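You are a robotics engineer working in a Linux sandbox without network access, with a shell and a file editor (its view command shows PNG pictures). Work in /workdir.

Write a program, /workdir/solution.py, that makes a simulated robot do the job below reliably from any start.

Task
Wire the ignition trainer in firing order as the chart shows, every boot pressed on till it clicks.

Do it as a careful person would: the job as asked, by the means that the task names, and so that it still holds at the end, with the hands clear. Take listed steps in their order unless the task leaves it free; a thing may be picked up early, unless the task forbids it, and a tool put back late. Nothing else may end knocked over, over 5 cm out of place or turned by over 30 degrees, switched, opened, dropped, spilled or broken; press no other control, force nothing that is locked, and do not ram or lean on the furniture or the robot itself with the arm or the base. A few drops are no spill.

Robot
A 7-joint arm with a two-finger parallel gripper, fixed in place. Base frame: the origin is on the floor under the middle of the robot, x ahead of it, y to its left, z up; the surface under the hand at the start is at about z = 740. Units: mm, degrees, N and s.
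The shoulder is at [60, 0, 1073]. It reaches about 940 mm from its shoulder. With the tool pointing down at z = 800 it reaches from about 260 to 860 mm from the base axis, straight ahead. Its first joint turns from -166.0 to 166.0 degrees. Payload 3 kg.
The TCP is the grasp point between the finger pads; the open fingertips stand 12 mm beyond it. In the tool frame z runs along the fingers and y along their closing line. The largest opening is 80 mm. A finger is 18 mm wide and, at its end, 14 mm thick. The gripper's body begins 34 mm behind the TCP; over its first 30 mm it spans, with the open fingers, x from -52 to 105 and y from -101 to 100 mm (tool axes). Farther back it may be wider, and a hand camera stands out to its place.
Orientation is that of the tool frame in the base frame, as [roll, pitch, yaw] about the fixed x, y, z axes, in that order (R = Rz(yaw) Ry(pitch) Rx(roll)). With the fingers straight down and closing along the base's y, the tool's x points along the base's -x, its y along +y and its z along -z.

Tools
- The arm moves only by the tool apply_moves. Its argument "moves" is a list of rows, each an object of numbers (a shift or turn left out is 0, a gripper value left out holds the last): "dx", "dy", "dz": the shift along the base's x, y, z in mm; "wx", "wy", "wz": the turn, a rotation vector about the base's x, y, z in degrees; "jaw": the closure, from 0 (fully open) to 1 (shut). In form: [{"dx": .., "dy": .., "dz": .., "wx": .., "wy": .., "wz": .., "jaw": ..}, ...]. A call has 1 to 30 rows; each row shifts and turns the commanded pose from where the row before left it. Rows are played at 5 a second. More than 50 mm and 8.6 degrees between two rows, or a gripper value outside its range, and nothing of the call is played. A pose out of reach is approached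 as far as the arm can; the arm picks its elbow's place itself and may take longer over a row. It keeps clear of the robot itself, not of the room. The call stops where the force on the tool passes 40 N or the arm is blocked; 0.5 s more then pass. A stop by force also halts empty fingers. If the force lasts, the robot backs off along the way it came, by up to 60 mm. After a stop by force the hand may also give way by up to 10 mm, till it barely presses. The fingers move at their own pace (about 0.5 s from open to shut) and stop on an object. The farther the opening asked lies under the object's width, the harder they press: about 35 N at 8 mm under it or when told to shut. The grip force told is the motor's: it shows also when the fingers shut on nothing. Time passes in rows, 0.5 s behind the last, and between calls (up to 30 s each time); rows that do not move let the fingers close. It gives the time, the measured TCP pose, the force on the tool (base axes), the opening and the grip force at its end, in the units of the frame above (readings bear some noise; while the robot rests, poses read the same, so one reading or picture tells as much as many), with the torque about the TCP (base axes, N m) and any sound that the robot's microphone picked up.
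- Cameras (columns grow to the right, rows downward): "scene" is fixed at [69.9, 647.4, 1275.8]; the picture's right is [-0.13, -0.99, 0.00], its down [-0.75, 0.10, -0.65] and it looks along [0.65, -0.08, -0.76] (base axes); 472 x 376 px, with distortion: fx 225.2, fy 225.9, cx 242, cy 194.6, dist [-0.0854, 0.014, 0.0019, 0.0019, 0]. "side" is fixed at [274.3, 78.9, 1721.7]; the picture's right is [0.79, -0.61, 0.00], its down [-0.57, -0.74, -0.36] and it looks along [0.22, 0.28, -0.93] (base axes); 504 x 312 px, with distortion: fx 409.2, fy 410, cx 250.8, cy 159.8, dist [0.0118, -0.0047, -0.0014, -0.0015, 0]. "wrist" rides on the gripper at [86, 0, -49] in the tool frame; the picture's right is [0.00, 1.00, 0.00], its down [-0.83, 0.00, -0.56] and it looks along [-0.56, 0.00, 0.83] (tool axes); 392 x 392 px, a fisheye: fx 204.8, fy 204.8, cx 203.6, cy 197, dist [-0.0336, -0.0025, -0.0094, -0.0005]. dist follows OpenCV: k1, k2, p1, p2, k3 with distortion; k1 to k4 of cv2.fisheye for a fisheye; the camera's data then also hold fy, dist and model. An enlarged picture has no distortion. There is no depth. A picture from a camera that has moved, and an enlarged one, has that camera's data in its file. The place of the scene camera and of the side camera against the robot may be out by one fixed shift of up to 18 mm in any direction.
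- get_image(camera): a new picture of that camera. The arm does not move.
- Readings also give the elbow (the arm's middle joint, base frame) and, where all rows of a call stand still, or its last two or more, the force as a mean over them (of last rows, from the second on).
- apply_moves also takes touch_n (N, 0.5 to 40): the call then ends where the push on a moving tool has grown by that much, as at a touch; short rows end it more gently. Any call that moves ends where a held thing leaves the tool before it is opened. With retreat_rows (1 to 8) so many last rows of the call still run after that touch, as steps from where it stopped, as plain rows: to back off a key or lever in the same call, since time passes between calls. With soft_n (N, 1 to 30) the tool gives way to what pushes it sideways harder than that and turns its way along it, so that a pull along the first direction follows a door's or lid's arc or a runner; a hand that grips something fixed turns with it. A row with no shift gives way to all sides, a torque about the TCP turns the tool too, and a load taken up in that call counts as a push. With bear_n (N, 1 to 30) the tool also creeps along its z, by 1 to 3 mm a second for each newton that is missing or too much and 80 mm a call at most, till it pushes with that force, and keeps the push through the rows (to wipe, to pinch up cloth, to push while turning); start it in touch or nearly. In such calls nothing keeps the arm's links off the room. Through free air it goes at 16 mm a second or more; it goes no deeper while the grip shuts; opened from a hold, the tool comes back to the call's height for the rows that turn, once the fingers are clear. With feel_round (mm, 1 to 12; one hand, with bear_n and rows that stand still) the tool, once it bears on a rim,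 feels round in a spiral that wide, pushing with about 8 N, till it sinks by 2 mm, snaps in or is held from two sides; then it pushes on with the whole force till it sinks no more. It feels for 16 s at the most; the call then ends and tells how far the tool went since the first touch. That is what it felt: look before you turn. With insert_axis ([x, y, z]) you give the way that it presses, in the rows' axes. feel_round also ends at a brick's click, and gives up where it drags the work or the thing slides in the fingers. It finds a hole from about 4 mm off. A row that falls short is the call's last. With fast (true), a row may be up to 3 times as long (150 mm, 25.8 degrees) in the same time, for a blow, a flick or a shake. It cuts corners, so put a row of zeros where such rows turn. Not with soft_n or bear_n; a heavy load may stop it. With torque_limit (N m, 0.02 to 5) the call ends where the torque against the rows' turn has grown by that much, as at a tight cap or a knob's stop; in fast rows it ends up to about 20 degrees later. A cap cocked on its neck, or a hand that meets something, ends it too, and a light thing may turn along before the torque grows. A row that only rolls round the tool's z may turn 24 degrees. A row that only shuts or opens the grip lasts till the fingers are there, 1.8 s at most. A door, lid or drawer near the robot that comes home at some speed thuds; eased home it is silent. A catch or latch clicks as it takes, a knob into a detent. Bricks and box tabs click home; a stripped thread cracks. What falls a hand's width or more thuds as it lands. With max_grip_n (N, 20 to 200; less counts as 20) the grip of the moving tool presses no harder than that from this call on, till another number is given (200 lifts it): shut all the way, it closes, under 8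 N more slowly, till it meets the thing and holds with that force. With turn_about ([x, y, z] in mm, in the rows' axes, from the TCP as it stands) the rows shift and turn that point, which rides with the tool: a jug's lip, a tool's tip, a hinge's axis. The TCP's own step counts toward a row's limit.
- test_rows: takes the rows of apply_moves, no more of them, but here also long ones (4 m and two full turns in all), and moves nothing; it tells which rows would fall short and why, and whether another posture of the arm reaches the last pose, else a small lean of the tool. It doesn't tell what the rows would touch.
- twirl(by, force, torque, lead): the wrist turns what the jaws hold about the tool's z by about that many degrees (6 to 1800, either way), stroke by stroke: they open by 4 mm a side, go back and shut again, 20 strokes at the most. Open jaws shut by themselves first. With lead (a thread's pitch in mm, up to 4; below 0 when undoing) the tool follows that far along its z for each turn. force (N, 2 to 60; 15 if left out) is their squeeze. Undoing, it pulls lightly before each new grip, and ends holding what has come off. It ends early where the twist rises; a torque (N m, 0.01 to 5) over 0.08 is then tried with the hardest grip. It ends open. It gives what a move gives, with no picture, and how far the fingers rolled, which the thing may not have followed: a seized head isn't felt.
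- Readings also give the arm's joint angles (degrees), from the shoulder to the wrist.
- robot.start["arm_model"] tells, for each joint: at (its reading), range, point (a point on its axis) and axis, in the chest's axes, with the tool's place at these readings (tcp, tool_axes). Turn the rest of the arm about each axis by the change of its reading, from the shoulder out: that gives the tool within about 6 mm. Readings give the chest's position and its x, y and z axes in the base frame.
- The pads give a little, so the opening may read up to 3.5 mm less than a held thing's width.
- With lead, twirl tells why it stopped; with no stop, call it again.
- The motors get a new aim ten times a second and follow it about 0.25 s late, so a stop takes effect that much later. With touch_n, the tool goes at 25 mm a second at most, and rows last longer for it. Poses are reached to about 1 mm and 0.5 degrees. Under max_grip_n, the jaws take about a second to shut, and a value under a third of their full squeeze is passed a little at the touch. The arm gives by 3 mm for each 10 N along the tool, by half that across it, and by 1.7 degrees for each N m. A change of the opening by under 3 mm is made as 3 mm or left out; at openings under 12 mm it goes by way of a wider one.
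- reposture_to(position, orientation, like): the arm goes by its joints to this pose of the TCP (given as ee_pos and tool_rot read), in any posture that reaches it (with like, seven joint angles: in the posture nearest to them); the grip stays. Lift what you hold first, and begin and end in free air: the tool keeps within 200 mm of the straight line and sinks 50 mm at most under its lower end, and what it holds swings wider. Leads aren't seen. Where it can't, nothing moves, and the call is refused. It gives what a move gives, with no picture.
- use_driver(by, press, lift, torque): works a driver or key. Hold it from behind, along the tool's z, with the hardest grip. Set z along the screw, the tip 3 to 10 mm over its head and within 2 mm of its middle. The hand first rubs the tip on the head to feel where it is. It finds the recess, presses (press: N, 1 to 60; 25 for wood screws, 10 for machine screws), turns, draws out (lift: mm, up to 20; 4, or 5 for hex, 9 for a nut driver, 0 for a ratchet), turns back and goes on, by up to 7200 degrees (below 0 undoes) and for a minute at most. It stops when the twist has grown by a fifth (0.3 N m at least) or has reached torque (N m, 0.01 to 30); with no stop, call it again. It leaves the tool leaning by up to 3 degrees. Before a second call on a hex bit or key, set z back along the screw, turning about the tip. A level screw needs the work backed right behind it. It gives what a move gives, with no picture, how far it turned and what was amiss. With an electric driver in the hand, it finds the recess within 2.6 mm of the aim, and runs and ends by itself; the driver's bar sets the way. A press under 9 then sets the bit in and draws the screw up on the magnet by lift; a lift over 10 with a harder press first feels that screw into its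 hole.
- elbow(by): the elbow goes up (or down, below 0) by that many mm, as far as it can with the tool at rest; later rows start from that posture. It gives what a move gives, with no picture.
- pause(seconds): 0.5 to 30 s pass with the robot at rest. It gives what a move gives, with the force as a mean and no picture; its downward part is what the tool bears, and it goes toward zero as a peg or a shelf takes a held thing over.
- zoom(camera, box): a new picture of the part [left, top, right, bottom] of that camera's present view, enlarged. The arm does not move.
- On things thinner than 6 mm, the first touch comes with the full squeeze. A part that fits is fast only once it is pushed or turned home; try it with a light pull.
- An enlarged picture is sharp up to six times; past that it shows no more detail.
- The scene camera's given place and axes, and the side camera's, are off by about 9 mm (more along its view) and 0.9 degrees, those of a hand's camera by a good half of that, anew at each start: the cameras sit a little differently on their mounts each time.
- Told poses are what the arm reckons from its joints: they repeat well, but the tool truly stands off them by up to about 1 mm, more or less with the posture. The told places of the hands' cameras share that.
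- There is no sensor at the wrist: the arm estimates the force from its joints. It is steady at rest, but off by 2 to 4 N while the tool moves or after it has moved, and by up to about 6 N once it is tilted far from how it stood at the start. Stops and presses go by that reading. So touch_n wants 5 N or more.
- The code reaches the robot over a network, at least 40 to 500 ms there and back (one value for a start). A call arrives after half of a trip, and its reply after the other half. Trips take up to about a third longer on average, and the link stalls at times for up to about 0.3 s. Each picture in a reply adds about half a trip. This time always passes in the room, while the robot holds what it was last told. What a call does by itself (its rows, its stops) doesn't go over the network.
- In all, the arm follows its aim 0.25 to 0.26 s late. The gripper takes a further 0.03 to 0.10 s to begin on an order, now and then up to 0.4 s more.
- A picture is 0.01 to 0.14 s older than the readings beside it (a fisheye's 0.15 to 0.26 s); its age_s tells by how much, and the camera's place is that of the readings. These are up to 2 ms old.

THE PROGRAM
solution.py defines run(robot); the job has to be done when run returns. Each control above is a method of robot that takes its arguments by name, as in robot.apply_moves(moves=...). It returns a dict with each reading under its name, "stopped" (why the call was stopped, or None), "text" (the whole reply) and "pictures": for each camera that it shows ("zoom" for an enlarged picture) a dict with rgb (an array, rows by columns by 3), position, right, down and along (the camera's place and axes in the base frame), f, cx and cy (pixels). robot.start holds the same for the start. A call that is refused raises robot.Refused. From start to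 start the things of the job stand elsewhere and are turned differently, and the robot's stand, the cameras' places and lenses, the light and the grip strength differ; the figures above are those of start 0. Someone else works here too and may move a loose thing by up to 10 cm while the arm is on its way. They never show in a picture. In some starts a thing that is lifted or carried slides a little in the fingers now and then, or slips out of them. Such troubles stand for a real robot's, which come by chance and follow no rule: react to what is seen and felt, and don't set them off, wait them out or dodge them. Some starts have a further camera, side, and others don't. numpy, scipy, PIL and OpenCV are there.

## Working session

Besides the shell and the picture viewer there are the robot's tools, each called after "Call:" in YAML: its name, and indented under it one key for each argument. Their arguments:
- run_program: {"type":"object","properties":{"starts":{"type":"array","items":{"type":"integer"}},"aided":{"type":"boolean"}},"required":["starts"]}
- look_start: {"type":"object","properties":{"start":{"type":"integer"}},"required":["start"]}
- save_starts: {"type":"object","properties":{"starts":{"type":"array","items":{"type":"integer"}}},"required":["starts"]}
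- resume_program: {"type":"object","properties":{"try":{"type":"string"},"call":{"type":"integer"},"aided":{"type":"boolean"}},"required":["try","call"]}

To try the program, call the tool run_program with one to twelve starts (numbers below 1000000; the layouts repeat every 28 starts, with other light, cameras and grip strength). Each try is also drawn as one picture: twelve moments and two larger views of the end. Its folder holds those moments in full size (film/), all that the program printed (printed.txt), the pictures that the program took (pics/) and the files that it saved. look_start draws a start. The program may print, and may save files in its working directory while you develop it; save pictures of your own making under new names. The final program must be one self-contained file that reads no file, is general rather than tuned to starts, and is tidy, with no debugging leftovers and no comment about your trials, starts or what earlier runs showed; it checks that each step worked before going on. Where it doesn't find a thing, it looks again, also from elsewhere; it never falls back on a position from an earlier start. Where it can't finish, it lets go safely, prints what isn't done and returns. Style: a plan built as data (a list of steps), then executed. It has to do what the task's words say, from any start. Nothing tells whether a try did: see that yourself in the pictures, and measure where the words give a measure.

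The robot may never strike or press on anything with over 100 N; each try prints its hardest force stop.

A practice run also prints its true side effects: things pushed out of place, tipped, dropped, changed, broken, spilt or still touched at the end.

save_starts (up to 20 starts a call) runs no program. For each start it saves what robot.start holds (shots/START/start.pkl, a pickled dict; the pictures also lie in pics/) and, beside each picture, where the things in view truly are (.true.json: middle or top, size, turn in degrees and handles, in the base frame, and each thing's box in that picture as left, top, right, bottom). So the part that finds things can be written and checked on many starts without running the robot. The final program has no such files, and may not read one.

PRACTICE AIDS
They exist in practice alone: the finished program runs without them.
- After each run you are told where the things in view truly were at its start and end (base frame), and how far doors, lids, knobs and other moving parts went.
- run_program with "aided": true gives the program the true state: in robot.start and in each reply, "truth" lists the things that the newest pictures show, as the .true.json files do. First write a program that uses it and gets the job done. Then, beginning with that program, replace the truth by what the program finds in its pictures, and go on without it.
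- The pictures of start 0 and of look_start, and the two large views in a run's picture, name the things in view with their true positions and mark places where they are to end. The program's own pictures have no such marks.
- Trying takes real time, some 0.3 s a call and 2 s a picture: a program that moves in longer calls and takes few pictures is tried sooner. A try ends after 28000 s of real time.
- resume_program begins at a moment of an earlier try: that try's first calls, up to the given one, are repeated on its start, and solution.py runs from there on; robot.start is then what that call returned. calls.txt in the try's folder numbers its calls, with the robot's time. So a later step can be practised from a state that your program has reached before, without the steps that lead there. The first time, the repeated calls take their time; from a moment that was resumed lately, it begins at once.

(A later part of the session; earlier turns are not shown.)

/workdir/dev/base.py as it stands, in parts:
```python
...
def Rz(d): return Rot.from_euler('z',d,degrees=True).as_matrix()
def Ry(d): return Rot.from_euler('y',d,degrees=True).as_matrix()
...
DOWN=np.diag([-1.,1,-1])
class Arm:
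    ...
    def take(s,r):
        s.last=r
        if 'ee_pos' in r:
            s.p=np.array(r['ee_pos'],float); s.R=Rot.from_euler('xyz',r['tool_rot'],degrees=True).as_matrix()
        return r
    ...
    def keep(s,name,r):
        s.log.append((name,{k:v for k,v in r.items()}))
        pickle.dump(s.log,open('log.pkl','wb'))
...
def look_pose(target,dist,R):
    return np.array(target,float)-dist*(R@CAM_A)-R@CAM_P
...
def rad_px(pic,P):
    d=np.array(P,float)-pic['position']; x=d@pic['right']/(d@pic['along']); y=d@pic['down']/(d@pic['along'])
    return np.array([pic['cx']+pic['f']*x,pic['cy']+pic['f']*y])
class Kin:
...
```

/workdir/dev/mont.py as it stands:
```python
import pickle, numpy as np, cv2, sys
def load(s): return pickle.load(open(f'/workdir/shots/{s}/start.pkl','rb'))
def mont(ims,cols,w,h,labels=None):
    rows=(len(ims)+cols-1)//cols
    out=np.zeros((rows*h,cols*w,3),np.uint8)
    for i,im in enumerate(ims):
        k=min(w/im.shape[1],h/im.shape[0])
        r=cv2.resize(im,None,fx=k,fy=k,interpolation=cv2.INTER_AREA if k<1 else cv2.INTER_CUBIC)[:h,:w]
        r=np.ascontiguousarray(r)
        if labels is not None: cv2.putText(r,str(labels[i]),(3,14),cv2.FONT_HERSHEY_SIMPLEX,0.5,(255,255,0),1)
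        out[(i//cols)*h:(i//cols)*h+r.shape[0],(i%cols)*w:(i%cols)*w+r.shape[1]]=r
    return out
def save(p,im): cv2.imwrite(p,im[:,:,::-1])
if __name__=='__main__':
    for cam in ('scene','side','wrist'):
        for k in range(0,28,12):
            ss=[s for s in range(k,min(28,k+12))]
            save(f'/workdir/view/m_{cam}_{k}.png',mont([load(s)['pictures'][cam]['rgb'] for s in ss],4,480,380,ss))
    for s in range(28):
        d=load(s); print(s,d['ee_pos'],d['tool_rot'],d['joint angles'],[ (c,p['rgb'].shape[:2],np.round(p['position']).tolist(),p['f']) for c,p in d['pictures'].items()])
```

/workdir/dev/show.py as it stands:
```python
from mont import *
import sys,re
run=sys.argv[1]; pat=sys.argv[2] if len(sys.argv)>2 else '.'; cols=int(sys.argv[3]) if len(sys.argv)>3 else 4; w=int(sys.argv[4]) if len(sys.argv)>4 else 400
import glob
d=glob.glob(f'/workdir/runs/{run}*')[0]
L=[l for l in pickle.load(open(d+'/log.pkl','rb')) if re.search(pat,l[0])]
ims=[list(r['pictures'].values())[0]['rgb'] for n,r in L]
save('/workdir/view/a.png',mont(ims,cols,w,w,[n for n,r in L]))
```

View /workdir/view/a.png

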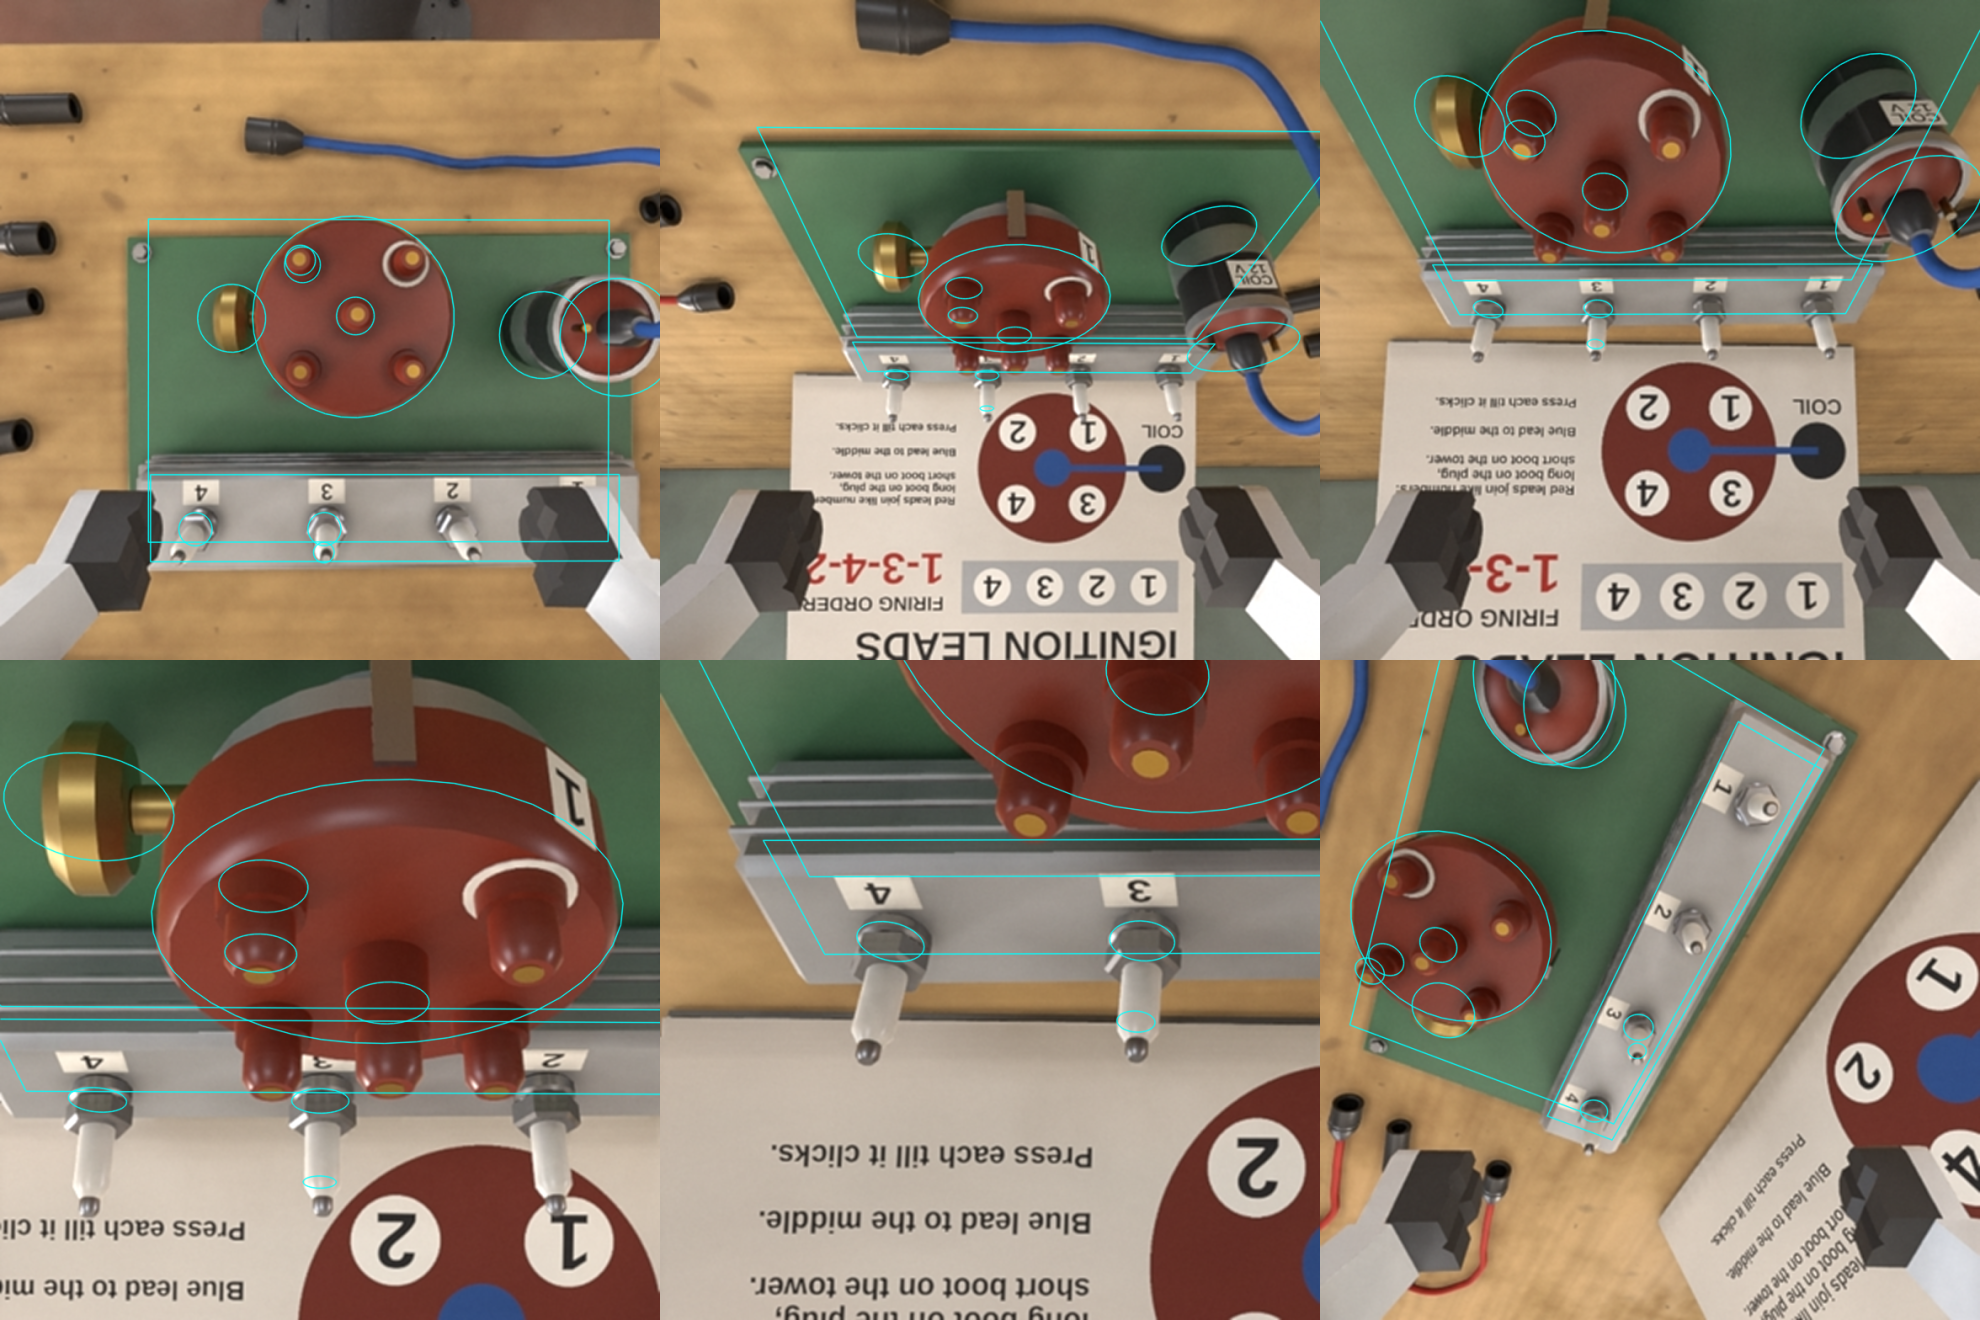

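```bash
cd /workdir; cat >> dev/base.py <<'E'
U=np.array([1,-1,0])/2**.5; V=np.array([1,1,0])/2**.5; Z=np.array([0,0,1.])
def ori(b,t): return Rz(b-225)@Ry(t)@DOWN   # b: board azimuth of the camera side, 270 = toward robot
class Arm2(Arm):
    b=225.; t=0.
    def glide(s,p,b,t,step=40,turn=8,jaw=None,**kw):
        p=np.array(p,float); n=int(max(1,np.ceil(np.linalg.norm(p-s.p)/step),np.ceil(np.hypot(b-s.b,t-s.t)/turn)))
        rows=[]; p0,R0=s.p,s.R
        for i in range(1,n+1):
            f=i/n; p1=s.p+(p-s.p)*f; R1=ori(s.b+(b-s.b)*f,s.t+(t-s.t)*f)
            rows+=s.rows(p1,R1,50,8.5,p0,R0); p0,R0=p1,R1
        if jaw is not None: rows[0]['jaw']=jaw
        for i in range(0,len(rows),30):
            r=s.take(s.robot.apply_moves(moves=rows[i:i+30],**kw))
            if r['stopped']: print('STOP',r['stopped']); break
        s.b,s.t=b,t
        s.say('glide',np.round(s.p-p,1))
        return r
    def say(s,*w):
        r=s.last; extra={k:v for k,v in r.items() if k not in ('stopped','text','t','ee_pos','tool_rot','ft_force','wrist_torque','grip_width','grasp_force','joint angles','elbow',"joints allow a turn about the tool's z of",'chest position','chest axes','truth','pictures')}
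        print(*w,r['t'],r['ee_pos'],r['tool_rot'],'F',r['ft_force'],r['wrist_torque'],'w',r['grip_width'],r['grasp_force'],np.round(r['joint angles']).astype(int).tolist(),extra)
    def z(s,name,box,cam='wrist'):
        r=s.robot.zoom(camera=cam,box=[float(b) for b in box]); r['arm']=(s.p.copy(),s.R.copy(),s.last['joint angles']); s.keep(name,r); return r
    def zat(s,name,P,w,cam):
        c=rad_px(s.robot.start['pictures'][cam],P); return s.z(name,[c[0]-w,c[1]-w*.7,c[0]+w,c[1]+w*.7],cam)
def bdir(b): return U*np.cos(np.radians(b))+V*np.sin(np.radians(b))
def baz(d): return np.degrees(np.arctan2(d@V,d@U))
E
cat dev/base.py > solution.py; cat >> solution.py <<'E'
def run(robot):
    a=Arm2(robot); K=Kin(robot.start)
    c=np.array([464.8,366.4,0])
    def B(u,v,z): return c+u*U+v*V+z*Z
    def pick(cen,tail,L,rad,g,b0):
        cen=np.array(cen,float); m=(cen-tail)*[1,1,0]; m/=np.linalg.norm(m); b=baz(m); b+=360*round((b0-b)/360)
        p=cen+m*(L/2-g); p[2]=740+15
        a.glide(p+120*Z,b,45,jaw=0.5)
        a.z('pre',[123,150,283,310])
        a.glide(p+25*Z,b,45); a.glide(p,b,45,step=5,touch_n=8)
        a.take(robot.apply_moves(moves=[{'jaw':1}])); a.say('grip'); print(a.last['text'])
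        a.z('grip',[143,200,263,320]); a.zat('grip',p+20*Z,60,'scene')
        off=a.p[2]-740-rad
        a.glide(p+200*Z,b,45)
        a.z('lift',[143,200,263,320]); a.zat('lift',p+100*Z,120,'scene')
        return off
    def put(post,b,g,off):
        p=post+g*Z+off*bdir(b)
        a.glide(p+90*Z,b,-45); a.zat('over',post,120,'scene')
        a.glide(p+8*Z,b,-45); a.glide(p+8*Z,b,-45)
        a.z('al',[143,170,263,290]); a.zat('al',post,45,'scene')
        for i in range(8):
            a.take(robot.apply_moves(moves=[{'dz':-2}]*3+[{}]*2)); a.say('in',np.round(a.p-p,1))
            if 'lick' in a.last['text'] or a.last['ft_force'][2]>28: print(a.last['text']); break
        a.z('in',[143,170,263,290]); a.zat('in',post,45,'scene')
        a.take(robot.apply_moves(moves=[{'jaw':0.65}])); a.say('open')
        a.glide(a.p-60*a.R[:,2],b,-45); a.glide(a.p+100*Z,b,-45)
        a.zat('done',post,130,'scene'); a.zat('done',B(-50,50,800),150,'side')
    off=pick([345,593,749],[319,603,749],60,9,37,360)
    put(B(-125,115,833.5),380,37,off)
E
```

```text
(no output)
```

Call:
run_program:
  starts: [0]

```text
start 0: the program ran to its end; ended at 33 s after 31 calls; force stops 1, the hardest at 41 N; side effects: none; picture: runs/008_start0/film.png
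truly, at the start (base frame, mm): plug lead middle [172.0, 555.0, 745.0]; long boot middle [251.0, 469.0, 749.0], turned 66.0 degrees; short boot middle [281.0, 548.0, 751.0], turned -151.0 degrees; plug lead middle [622.0, 78.0, 745.0]; long boot middle [514.0, 123.0, 749.0], turned -157.0 degrees; short boot middle [578.0, 178.0, 751.0], turned 53.0 degrees; plug lead middle [257.0, 671.0, 745.0]; long boot middle [345.0, 593.0, 749.0], turned 72.0 degrees; short boot middle [366.0, 675.0, 751.0], turned -145.0 degrees; plug lead middle [736.0, 163.0, 745.0]; long boot middle [623.0, 195.0, 749.0], turned -150.0 degrees; short boot middle [680.0, 257.0, 751.0], turned 60.0 degrees; coil lead middle [349.0, 378.0, 804.0]; short boot middle [415.0, 250.0, 751.0], turned -144.0 degrees
truly, at the end (base frame, mm): plug lead middle [172.0, 555.0, 745.0]; long boot middle [251.0, 469.0, 749.0], turned 66.0 degrees; short boot middle [281.0, 548.0, 751.0], turned -151.0 degrees; plug lead middle [622.0, 78.0, 745.0]; long boot middle [514.0, 123.0, 749.0], turned -157.0 degrees; short boot middle [578.0, 178.0, 751.0], turned 53.0 degrees; plug lead middle [476.0, 595.0, 910.0]; long boot middle [458.0, 536.0, 839.0], turned -24.0 degrees; short boot middle [477.0, 589.0, 787.0], turned -23.0 degrees; plug lead middle [736.0, 163.0, 745.0]; long boot middle [623.0, 195.0, 749.0], turned -150.0 degrees; short boot middle [680.0, 257.0, 751.0], turned 60.0 degrees; coil lead middle [349.0, 378.0, 804.0]; short boot middle [415.0, 250.0, 751.0], turned -144.0 degrees; chart middle [703.0, 590.0, 873.0], turned -47.0 degrees
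.2 -0.1] 16.1 [464.0, 533.4, 878.4] [-179.8, 45.0, -25.3] F [1.0, -1.7, 1.2] [0.27, -0.09, -0.19] w 17.1 35.1 [20, 49, 30, 84, 21, 69, -121] {}
in [-0.3 -0.2  1.8] 18.1 [463.7, 533.0, 872.3] [-179.8, 45.0, -25.3] F [1.3, -1.4, 3.1] [0.09, -0.18, -0.04] w 17.1 35.2 [20, 50, 30, 84, 21, 69, -122] {'mean force': [1.36, -1.37, 3.08]}
in [-0.2 -0.1 -4.7] 19.7 [463.8, 533.1, 865.8] [-179.8, 45.0, -25.3] F [0.4, -1.0, 3.5] [0.01, -0.34, -0.02] w 17.1 35.3 [20, 50, 29, 84, 21, 68, -122] {'mean force': [0.41, -1.12, 3.43]}
in [ 0.2 -0.8 -8.7] 21.3 [464.2, 532.4, 861.8] [-180.0, 45.1, -25.4] F [-0.1, -3.2, 7.0] [-0.03, -0.36, -0.01] w 17.1 35.0 [20, 51, 29, 84, 21, 68, -122] {'mean force': [-0.11, -3.1, 7.17]}
in [  0.7  -0.9 -13.6] 22.9 [464.7, 532.3, 856.9] [-179.9, 45.2, -25.3] F [-1.2, -3.0, 10.4] [-0.07, -0.32, 0.05] w 17.1 35.1 [20, 52, 29, 84, 20, 68, -122] {'mean force': [-1.2, -3.0, 10.41]}
in [  0.5  -1.2 -18.1] 24.5 [464.5, 532.0, 852.4] [179.8, 45.2, -25.4] F [-3.4, -5.9, 15.7] [-0.19, -0.22, 0.09] w 17.1 35.4 [21, 52, 29, 83, 20, 68, -122] {'mean force': [-3.48, -6.01, 15.77]}
in [  0.2  -1.2 -21.2] 26.1 [464.2, 532.0, 849.3] [179.8, 45.0, -25.4] F [-3.8, -6.8, 19.9] [-0.21, -0.15, 0.16] w 17.1 34.8 [21, 52, 29, 83, 20, 68, -122] {'mean force': [-4.08, -7.09, 21.53]}
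in [  0.4  -1.2 -24.6] 27.6 [464.4, 532.0, 845.9] [179.9, 45.1, -25.2] F [-5.0, -9.0, 25.3] [-0.21, -0.05, 0.09] w 17.1 34.7 [21, 53, 29, 83, 20, 68, -122] {'mean force': [-4.9, -9.02, 25.45], 'heard': 'snap'}
in [  0.6  -1.1 -24.6] 29.1 [464.6, 532.1, 845.9] [180.0, 45.3, -25.0] F [-2.0, -3.8, 7.2] [-0.15, -0.26, 0.1] w 17.1 34.8 [21, 53, 29, 83, 20, 68, -122] {'mean force': [-8.11, -13.09, 38.43], 'stops so far': '1, the hardest at 41 N', 'stopped in row 5': 'the force on the tool passed its limit at 41 N (the readings are from after the stop); the commanded pose is now the measured one'}
open 30.8 [464.6, 532.1, 845.8] [-179.9, 45.3, -24.9] F [-0.2, -0.8, 4.1] [-0.06, -0.37, 0.04] w 28.2 0.0 [21, 53, 29, 83, 20, 68, -123] {'mean force': [-0.18, -0.82, 4.28], 'stops so far': '1, the hardest at 41 N'}
glide [ 0.1  1.4 -0.9] 31.8 [503.3, 515.4, 887.1] [180.0, 45.3, -24.9] F [-0.6, -2.3, 0.4] [0.22, -0.27, -0.23] w 28.2 0.0 [19, 52, 29, 77, 19, 76, -122] {'stops so far': '1, the hardest at 41 N'}
glide [ 0.6 -0.6  0.1] 33.0 [503.9, 514.8, 987.2] [-179.8, 44.7, -24.9] F [-0.9, -1.9, 0.7] [0.16, -0.23, -0.28] w 28.2 0.0 [17, 45, 31, 75, 20, 83, -117] {'stops so far': '1, the hardest at 41 N'}
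```

```bash
cd /workdir/dev; head -32 ../runs/008*/printed.txt;  python3 show.py 008 . 4 490
```

```text
glide [-0.9 -0.1  0. ] 4.8 [337.6, 595.4, 875.0] [179.8, -45.0, -20.7] F [-1.2, -2.1, 1.3] [-0.09, 0.18, 0.11] w 39.9 0.1 [69, 38, 7, 97, -56, 66, -51] {}
glide [-0.2 -0.2 -0.8] 6.3 [338.3, 595.3, 779.2] [179.9, -44.9, -20.9] F [-0.6, -0.5, 0.2] [-0.28, 0.24, -0.03] w 39.9 0.1 [70, 49, 5, 92, -59, 62, -45] {}
glide [ 0.3 -0.3  0.7] 7.9 [338.8, 595.2, 755.7] [-179.9, -45.2, -21.5] F [-1.2, 0.9, 1.4] [-0.28, 0.22, 0.03] w 39.9 0.2 [70, 52, 5, 91, -59, 61, -43] {}
grip 8.8 [338.8, 595.3, 755.9] [-179.9, -45.2, -21.5] F [-1.1, 1.1, 1.8] [-0.28, 0.2, 0.02] w 11.4 34.8 [70, 52, 5, 91, -60, 61, -43] {'mean force': [-1.06, 1.03, 1.59]}
t: 8.8
ee_pos: [338.8, 595.3, 755.9]
tool_rot: [-179.9, -45.2, -21.5]
ft_force: [-1.1, 1.1, 1.8]
mean force: [-1.06, 1.03, 1.59]
wrist_torque: [-0.28, 0.2, 0.02]
grip_width: 11.4
grasp_force: 34.8
joint angles: [70.5, 52.2, 4.9, 90.6, -59.5, 60.9, -43.2]
elbow: [154.0, 285.0, 1202.1]
joints allow a turn about the tool's z of: [210.0, -170.0]
chest position: [-0.0, 0.2, 1073.2]
chest axes: [[1.0, 0.0, 0.0], [0.0, 1.0, 0.0], [0.0, 0.0, 1.0]]
glide [-0.6 -0.8 -0.9] 10.7 [337.9, 594.7, 954.1] [179.9, -45.2, -20.9] F [-1.7, -1.5, -0.3] [-0.28, 0.1, 0.15] w 11.4 35.4 [68, 31, 9, 97, -53, 71, -56] {}
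glide [-0.2  0.9  1.3] 14.0 [463.8, 534.1, 961.8] [-179.7, 45.4, -24.8] F [-1.0, -1.4, 0.7] [0.15, -0.27, -0.26] w 11.4 34.9 [19, 43, 31, 83, 23, 76, -118] {}
glide [ 0.3  0.2 -0.8] 15.3 [464.3, 533.4, 877.7] [179.6, 45.0, -25.2] F [0.7, -2.1, 2.4] [0.23, -0.18, -0.22] w 14.4 35.4 [21, 50, 29, 84, 21, 70, -121] {}
glide [ 0.   0.2 -0.1] 16.1 [464.0, 533.4, 878.4] [-179.8, 45.0, -25.3] F [1.0, -1.7, 1.2] [0.27, -0.09, -0.19] w 17.1 35.1 [20, 49, 30, 84, 21, 69, -121] {}
in [-0.3 -0.2  1.8] 18.1 [463.7, 533.0, 872.3] [-179.8, 45.0, -25.3] F [1.3, -1.4, 3.1] [0.09, -0.18, -0.04] w 17.1 35.2 [20, 50, 30, 84, 21, 69, -122] {'mean force': [1.36, -1.37, 3.08]}
in [-0.2 -0.1 -4.7] 19.7 [463.8, 533.1, 865.8] [-179.8, 45.0, -25.3] F [0.4, -1.0, 3.5] [0.01, -0.34, -0.02] w 17.1 35.3 [20, 50, 29, 84, 21, 68, -122] {'mean force': [0.41, -1.12, 3.43]}
in [ 0.2 -0.8 -8.7] 21.3 [464.2, 532.4, 861.8] [-180.0, 45.1, -25.4] F [-0.1, -3.2, 7.0] [-0.03, -0.36, -0.01] w 17.1 35.0 [20, 51, 29, 84, 21, 68, -122] {'mean force': [-0.11, -3.1, 7.17]}
in [  0.7  -0.9 -13.6] 22.9 [464.7, 532.3, 856.9] [-179.9, 45.2, -25.3] F [-1.2, -3.0, 10.4] [-0.07, -0.32, 0.05] w 17.1 35.1 [20, 52, 29, 84, 20, 68, -122] {'mean force': [-1.2, -3.0, 10.41]}
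in [  0.5  -1.2 -18.1] 24.5 [464.5, 532.0, 852.4] [179.8, 45.2, -25.4] F [-3.4, -5.9, 15.7] [-0.19, -0.22, 0.09] w 17.1 35.4 [21, 52, 29, 83, 20, 68, -122] {'mean force': [-3.48, -6.01, 15.77]}
in [  0.2  -1.2 -21.2] 26.1 [464.2, 532.0, 849.3] [179.8, 45.0, -25.4] F [-3.8, -6.8, 19.9] [-0.21, -0.15, 0.16] w 17.1 34.8 [21, 52, 29, 83, 20, 68, -122] {'mean force': [-4.08, -7.09, 21.53]}
in [  0.4  -1.2 -24.6] 27.6 [464.4, 532.0, 845.9] [179.9, 45.1, -25.2] F [-5.0, -9.0, 25.3] [-0.21, -0.05, 0.09] w 17.1 34.7 [21, 53, 29, 83, 20, 68, -122] {'mean force': [-4.9, -9.02, 25.45], 'heard': 'snap'}
in [  0.6  -1.1 -24.6] 29.1 [464.6, 532.1, 845.9] [180.0, 45.3, -25.0] F [-2.0, -3.8, 7.2] [-0.15, -0.26, 0.1] w 17.1 34.8 [21, 53, 29, 83, 20, 68, -122] {'mean force': [-8.11, -13.09, 38.43], 'stops so far': '1, the hardest at 41 N', 'stopped in row 5': 'the force on the tool passed its limit at 41 N (the readings are from after the stop); the commanded pose is now the measured one'}
open 30.8 [464.6, 532.1, 845.8] [-179.9, 45.3, -24.9] F [-0.2, -0.8, 4.1] [-0.06, -0.37, 0.04] w 28.2 0.0 [21, 53, 29, 83, 20, 68, -123] {'mean force': [-0.18, -0.82, 4.28], 'stops so far': '1, the hardest at 41 N'}
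glide [ 0.1  1.4 -0.9] 31.8 [503.3, 515.4, 887.1] [180.0, 45.3, -24.9] F [-0.6, -2.3, 0.4] [0.22, -0.27, -0.23] w 28.2 0.0 [19, 52, 29, 77, 19, 76, -122] {'stops so far': '1, the hardest at 41 N'}
glide [ 0.6 -0.6  0.1] 33.0 [503.9, 514.8, 987.2] [-179.8, 44.7, -24.9] F [-0.9, -1.9, 0.7] [0.16, -0.23, -0.28] w 28.2 0.0 [17, 45, 31, 75, 20, 83, -117] {'stops so far': '1, the hardest at 41 N'}
```

View /workdir/view/a.png

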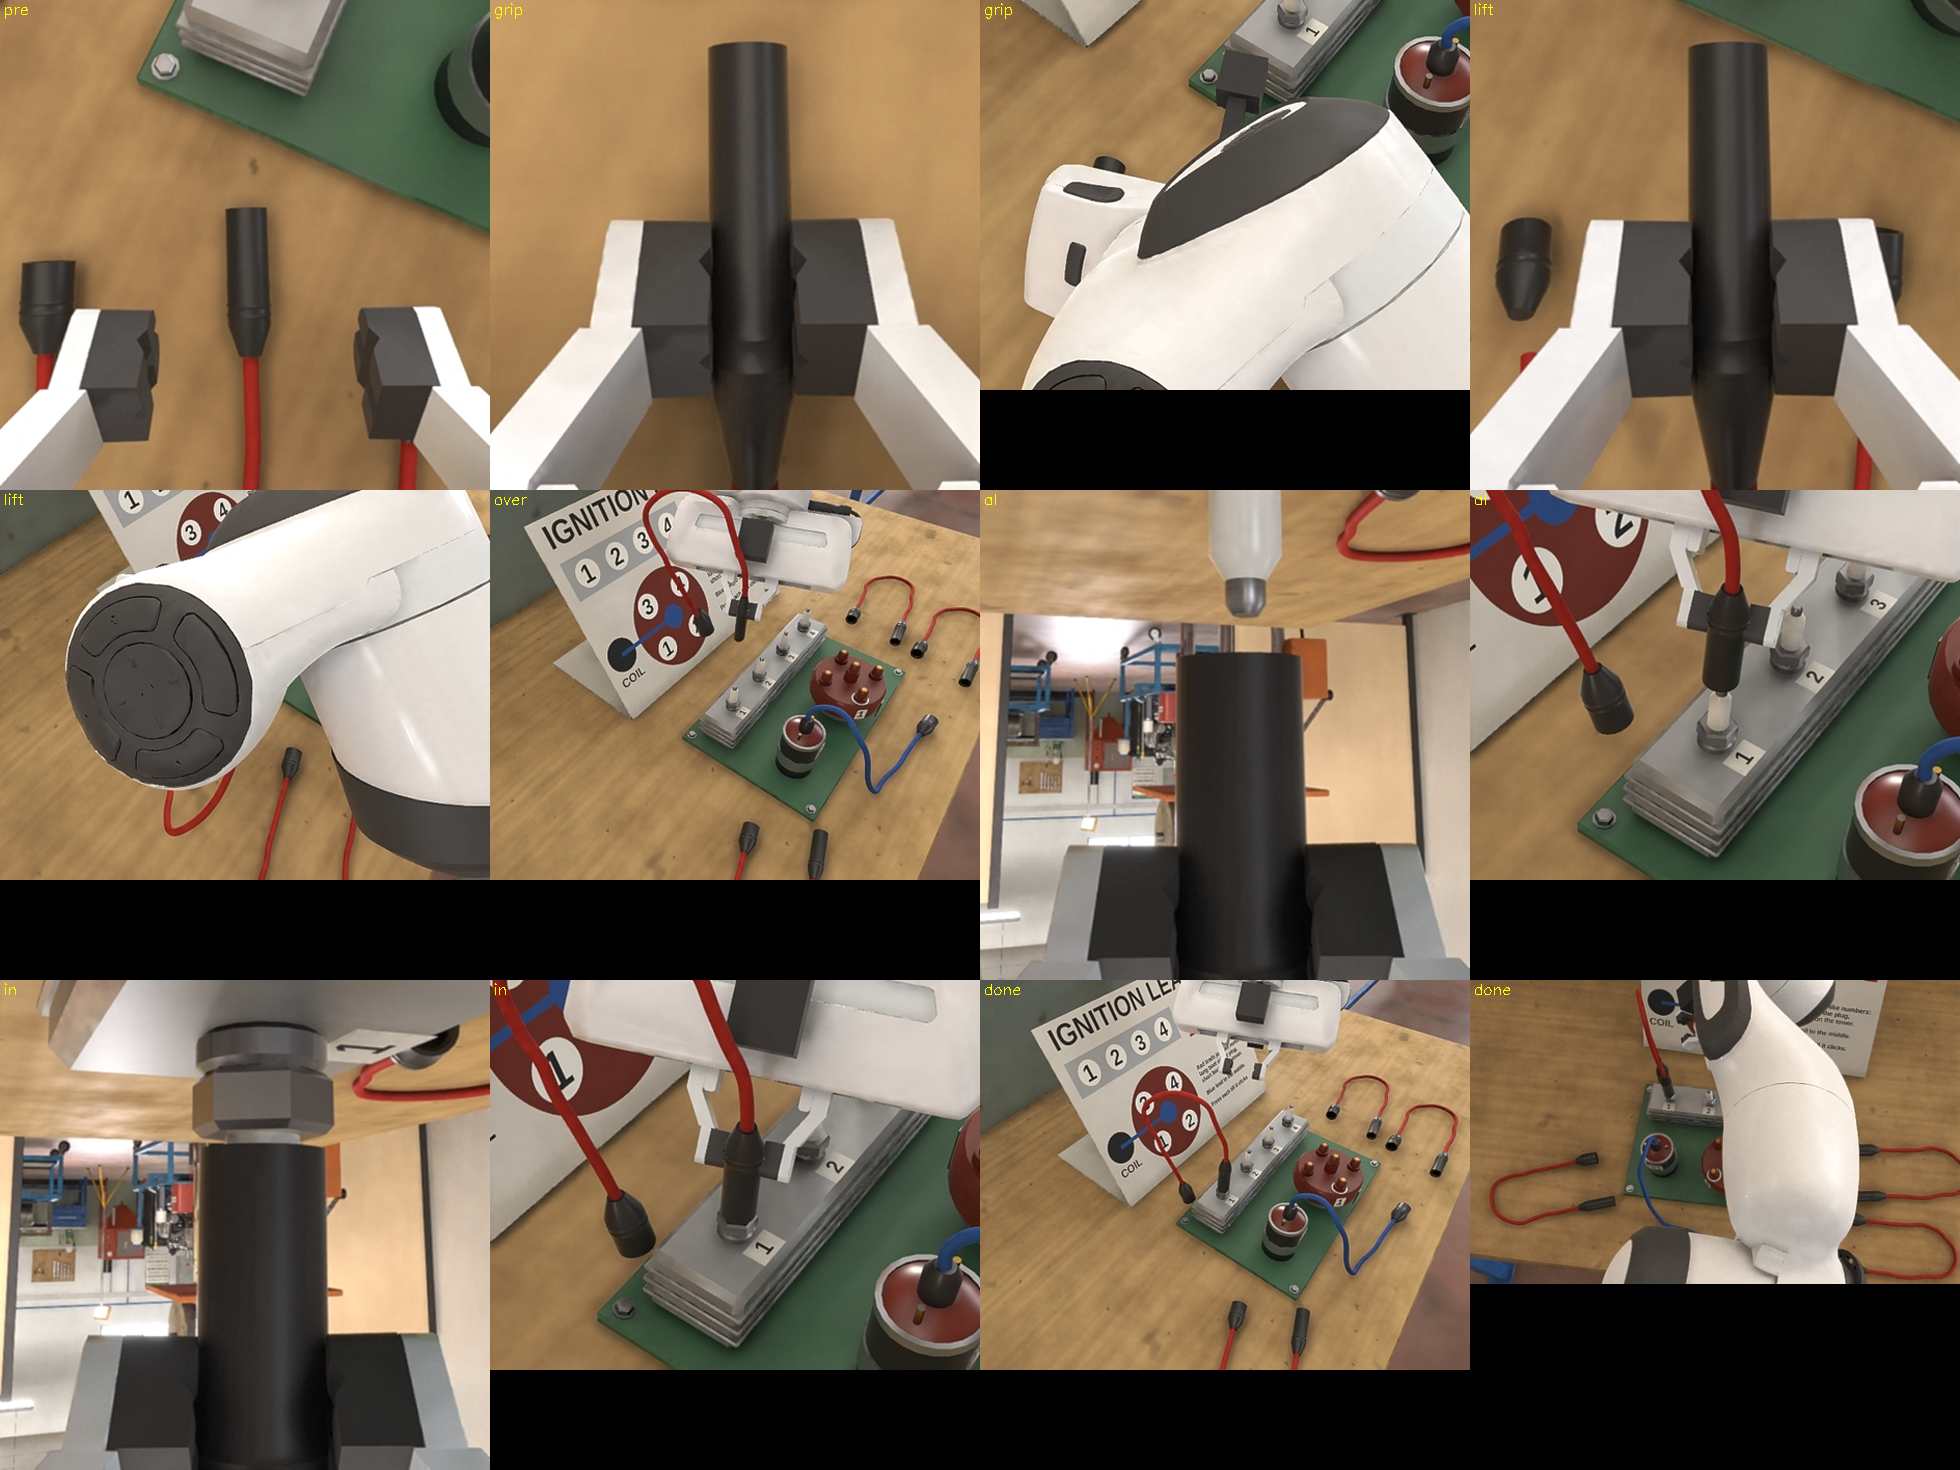

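```bash
cd /workdir; cat runs/008*/calls.txt | tail -8; python3 - <<'E'
s=open('dev/base.py').read()
s=s.replace("""class Arm2(Arm):
    b=225.; t=0.
""","""class Arm2(Arm):
    b=225.; t=0.
    def sync(s,b0):
        c=s.R[:,0]; s.t=np.degrees(np.arcsin(c[2])); b=baz(c); s.b=b+360*round((b0-b)/360)
""")
open('dev/base.py','w').write(s)
E
cat dev/base.py > dev/exp.py; cat >> dev/exp.py <<'E'
c=np.array([464.8,366.4,0])
def B(u,v,z): return c+u*U+v*V+z*Z
SC=dict(position=np.array([69.9,647.4,1275.8]),right=np.array([-0.1255,-0.9921,0]),down=np.array([-0.7516,0.0951,-0.6528]),along=np.array([0.6476,-0.0819,-0.7575]),f=225.2,cx=242,cy=194.6)
SI=dict(position=np.array([274.3,78.9,1721.7]),right=np.array([0.7909,-0.612,0]),down=np.array([-0.572,-0.7392,-0.3555]),along=np.array([0.2175,0.2812,-0.9347]),f=409.2,cx=250.8,cy=159.8)
def zat(s,name,P,w,cam):
    c=rad_px(SC if cam=='scene' else SI,P); return s.z(name,[c[0]-w,c[1]-w*.7,c[0]+w,c[1]+w*.7],cam)
Arm2.zat=zat
def pick(a,cen,tail,L,rad,g,b0):
    cen=np.array(cen,float); m=(cen-tail)*[1,1,0]; m/=np.linalg.norm(m); b=baz(m); b+=360*round((b0-b)/360)
    p=cen+m*(L/2-g); p[2]=740+15
    a.glide(p+120*Z,b,45,jaw=0.5)
    a.glide(p+25*Z,b,45); a.glide(p,b,45,step=5,touch_n=8)
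    a.take(a.robot.apply_moves(moves=[{'jaw':1}])); a.say('grip')
    off=a.p[2]-740-rad
    a.glide(p+200*Z,b,45)
    return off
def put(a,post,b,g,off,t=-45,up=90):
    p=post+g*Z+off*bdir(b); robot=a.robot
    a.glide(p+up*Z,b,t); a.zat('over',post+50*Z,90,'scene')
    a.glide(p+8*Z,b,t); a.glide(p+8*Z,b,t)
    a.z('al',[143,170,263,290])
    for i in range(9):
        a.take(robot.apply_moves(moves=[{'dz':-2}]*3+[{}]*2)); a.say('in',np.round(a.p-p,1))
        if 'snap' in a.last['text'] or a.last['ft_force'][2]>28: break
    a.z('in',[143,170,263,290]); a.zat('in',post+50*Z,90,'scene')
    a.take(robot.apply_moves(moves=[{'jaw':0.65}])); a.say('open')
    a.glide(a.p+40*bdir(b)+40*Z,b,t); a.glide(a.p+140*Z,b,t)
    a.zat('done',post+50*Z,90,'scene')
def truth(a,name):
    r=a.robot.get_image(camera='side'); r2=a.robot.get_image(camera='scene')
    for t in r['truth']+r2['truth']:
        if t['centre'][2]>755: print(name,{k:v for k,v in t.items() if k not in('size','box')})
E
cat dev/exp.py > solution.py; cat >> solution.py <<'E'
def run(robot):
    a=Arm2(robot); a.take(robot.pause(seconds=1)); a.sync(360)
    truth(a,'hang')
    P=np.array([477,589,787.])
    for b,t,d in ((360,34,300),(360,0,250),(400,-10,250)):
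        a.glide(look_pose(P,d,ori(b,t)),b,t); a.take(robot.pause(seconds=0.5)); a.z('look',[123,117,283,277])
    b=375;t=-50
    a.glide(P+110*bdir(b)+130*Z,b,t,jaw=0.55); a.z('app',[123,117,283,277])
    a.glide(P+45*bdir(b)+30*Z,b,t); a.z('app',[123,150,283,310])
    a.glide(P+3*Z,b,t,step=5,touch_n=8); a.z('app',[123,150,283,310]); a.zat('app',P+50*Z,70,'scene')
    a.take(a.robot.apply_moves(moves=[{'jaw':1}])); a.say('grip'); a.z('grip',[123,150,283,310]); truth(a,'grip')
    a.glide(P+110*Z,b,t); a.zat('up',P+50*Z,90,'scene')
    a.glide(B(-20,150,920),b,t); a.zat('up',B(-50,60,880),90,'scene')
    a.glide(B(20,60,920),b,t); a.zat('up',B(-50,60,880),90,'scene')
    a.glide(B(-26,-26,880),315,t); a.zat('T1',B(-50,60,880),90,'scene'); truth(a,'T1'); a.z('T1',[123,150,283,310])
    a.glide(B(60,110,880),360,t)
    a.take(a.robot.apply_moves(moves=[{'jaw':0.3}])); a.take(robot.pause(seconds=2)); a.zat('rel',B(-50,60,880),90,'scene'); truth(a,'rel')
E
```

```text
24 29.1 s apply_moves
25 29.2 s zoom
26 29.3 s zoom
27 30.8 s apply_moves
28 31.8 s apply_moves
29 33.0 s apply_moves
30 33.1 s zoom
31 33.2 s zoom
```

Call:
resume_program:
  try: "008_start0"
  call: 29
  aided: true

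```text
start 0: the program ran to its end; ended at 65 s after 40 calls; force stops 2, the hardest at 41 N; side effects: none; picture: runs/009_start0/film.png
truly, at the start (base frame, mm): plug lead middle [172.0, 555.0, 745.0]; long boot middle [251.0, 469.0, 749.0], turned 66.0 degrees; short boot middle [281.0, 548.0, 751.0], turned -151.0 degrees; plug lead middle [622.0, 78.0, 745.0]; long boot middle [514.0, 123.0, 749.0], turned -157.0 degrees; short boot middle [578.0, 178.0, 751.0], turned 53.0 degrees; plug lead middle [257.0, 671.0, 745.0]; long boot middle [345.0, 593.0, 749.0], turned 72.0 degrees; short boot middle [366.0, 675.0, 751.0], turned -145.0 degrees; plug lead middle [736.0, 163.0, 745.0]; long boot middle [623.0, 195.0, 749.0], turned -150.0 degrees; short boot middle [680.0, 257.0, 751.0], turned 60.0 degrees; coil lead middle [349.0, 378.0, 804.0]; short boot middle [415.0, 250.0, 751.0], turned -144.0 degrees
truly, at the end (base frame, mm): plug lead middle [172.0, 555.0, 745.0]; long boot middle [251.0, 469.0, 749.0], turned 66.0 degrees; short boot middle [281.0, 548.0, 751.0], turned -151.0 degrees; plug lead middle [622.0, 78.0, 745.0]; long boot middle [514.0, 123.0, 749.0], turned -157.0 degrees; short boot middle [578.0, 178.0, 751.0], turned 53.0 degrees; plug lead middle [508.0, 554.0, 877.0]; long boot middle [457.0, 536.0, 839.0], turned -24.0 degrees; short boot middle [471.0, 610.0, 761.0], turned -103.0 degrees; plug lead middle [736.0, 163.0, 745.0]; long boot middle [623.0, 195.0, 749.0], turned -150.0 degrees; short boot middle [680.0, 257.0, 751.0], turned 60.0 degrees; coil lead middle [349.0, 378.0, 804.0]; short boot middle [415.0, 250.0, 751.0], turned -144.0 degrees; chart middle [703.0, 590.0, 873.0],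 turned -47.0 degrees
4.0], [333.0, 423.0, 871.0], [405.0, 263.0, 751.0], [405.0, 263.0, 751.0]], 'top_z': 888.0}
T1 {'name': 'chart', 'centre': [703.0, 590.0, 873.0], 'yaw': -47.0, 'tilt': 0, 'foot_top_z': [740.0, 1005.0]}
T1 {'name': 'plug lead', 'centre': [508.0, 554.0, 877.0], 'corners': [[562.0, 545.0, 875.0], [479.0, 603.0, 773.0], [455.0, 538.0, 875.0], [548.0, 531.0, 911.0]], 'top_z': 944.0}
T1 {'name': 'long boot', 'centre': [457.0, 536.0, 839.0], 'yaw': -24.0, 'tilt': 3, 'foot_top_z': [809.0, 870.0]}
T1 {'name': 'short boot', 'centre': [471.0, 610.0, 761.0], 'yaw': -103.0, 'tilt': 41, 'foot_top_z': [737.0, 784.0]}
T1 {'name': 'coil lead', 'centre': [349.0, 378.0, 804.0], 'corners': [[383.0, 461.0, 854.0], [333.0, 423.0, 871.0], [405.0, 263.0, 751.0], [405.0, 263.0, 751.0]], 'top_z': 888.0}
T1 {'name': 'chart', 'centre': [703.0, 590.0, 873.0], 'yaw': -47.0, 'tilt': 0, 'foot_top_z': [740.0, 1005.0]}
glide [-0.3  0.7 -0.9] 60.9 [584.7, 402.5, 879.1] [179.8, 50.1, -44.8] F [-0.7, -1.8, 2.2] [0.09, -0.47, -0.19] w 0.0 27.7 [-2, 50, 36, 88, 22, 67, -120] {'stops so far': '2, the hardest at 41 N'}
rel {'name': 'plug lead', 'centre': [508.0, 554.0, 877.0], 'corners': [[562.0, 545.0, 875.0], [479.0, 603.0, 773.0], [455.0, 538.0, 875.0], [548.0, 531.0, 911.0]], 'top_z': 944.0}
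rel {'name': 'long boot', 'centre': [457.0, 536.0, 839.0], 'yaw': -24.0, 'tilt': 3, 'foot_top_z': [809.0, 870.0]}
rel {'name': 'short boot', 'centre': [471.0, 610.0, 761.0], 'yaw': -103.0, 'tilt': 41, 'foot_top_z': [737.0, 784.0]}
rel {'name': 'coil lead', 'centre': [349.0, 378.0, 804.0], 'corners': [[383.0, 461.0, 854.0], [333.0, 423.0, 871.0], [405.0, 263.0, 751.0], [405.0, 263.0, 751.0]], 'top_z': 888.0}
rel {'name': 'chart', 'centre': [703.0, 590.0, 873.0], 'yaw': -47.0, 'tilt': 0, 'foot_top_z': [740.0, 1005.0]}
rel {'name': 'plug lead', 'centre': [508.0, 554.0, 877.0], 'corners': [[562.0, 545.0, 875.0], [479.0, 603.0, 773.0], [455.0, 538.0, 875.0], [548.0, 531.0, 911.0]], 'top_z': 944.0}
rel {'name': 'long boot', 'centre': [457.0, 536.0, 839.0], 'yaw': -24.0, 'tilt': 3, 'foot_top_z': [809.0, 870.0]}
rel {'name': 'short boot', 'centre': [471.0, 610.0, 761.0], 'yaw': -103.0, 'tilt': 41, 'foot_top_z': [737.0, 784.0]}
rel {'name': 'coil lead', 'centre': [349.0, 378.0, 804.0], 'corners': [[383.0, 461.0, 854.0], [333.0, 423.0, 871.0], [405.0, 263.0, 751.0], [405.0, 263.0, 751.0]], 'top_z': 888.0}
rel {'name': 'chart', 'centre': [703.0, 590.0, 873.0], 'yaw': -47.0, 'tilt': 0, 'foot_top_z': [740.0, 1005.0]}
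```

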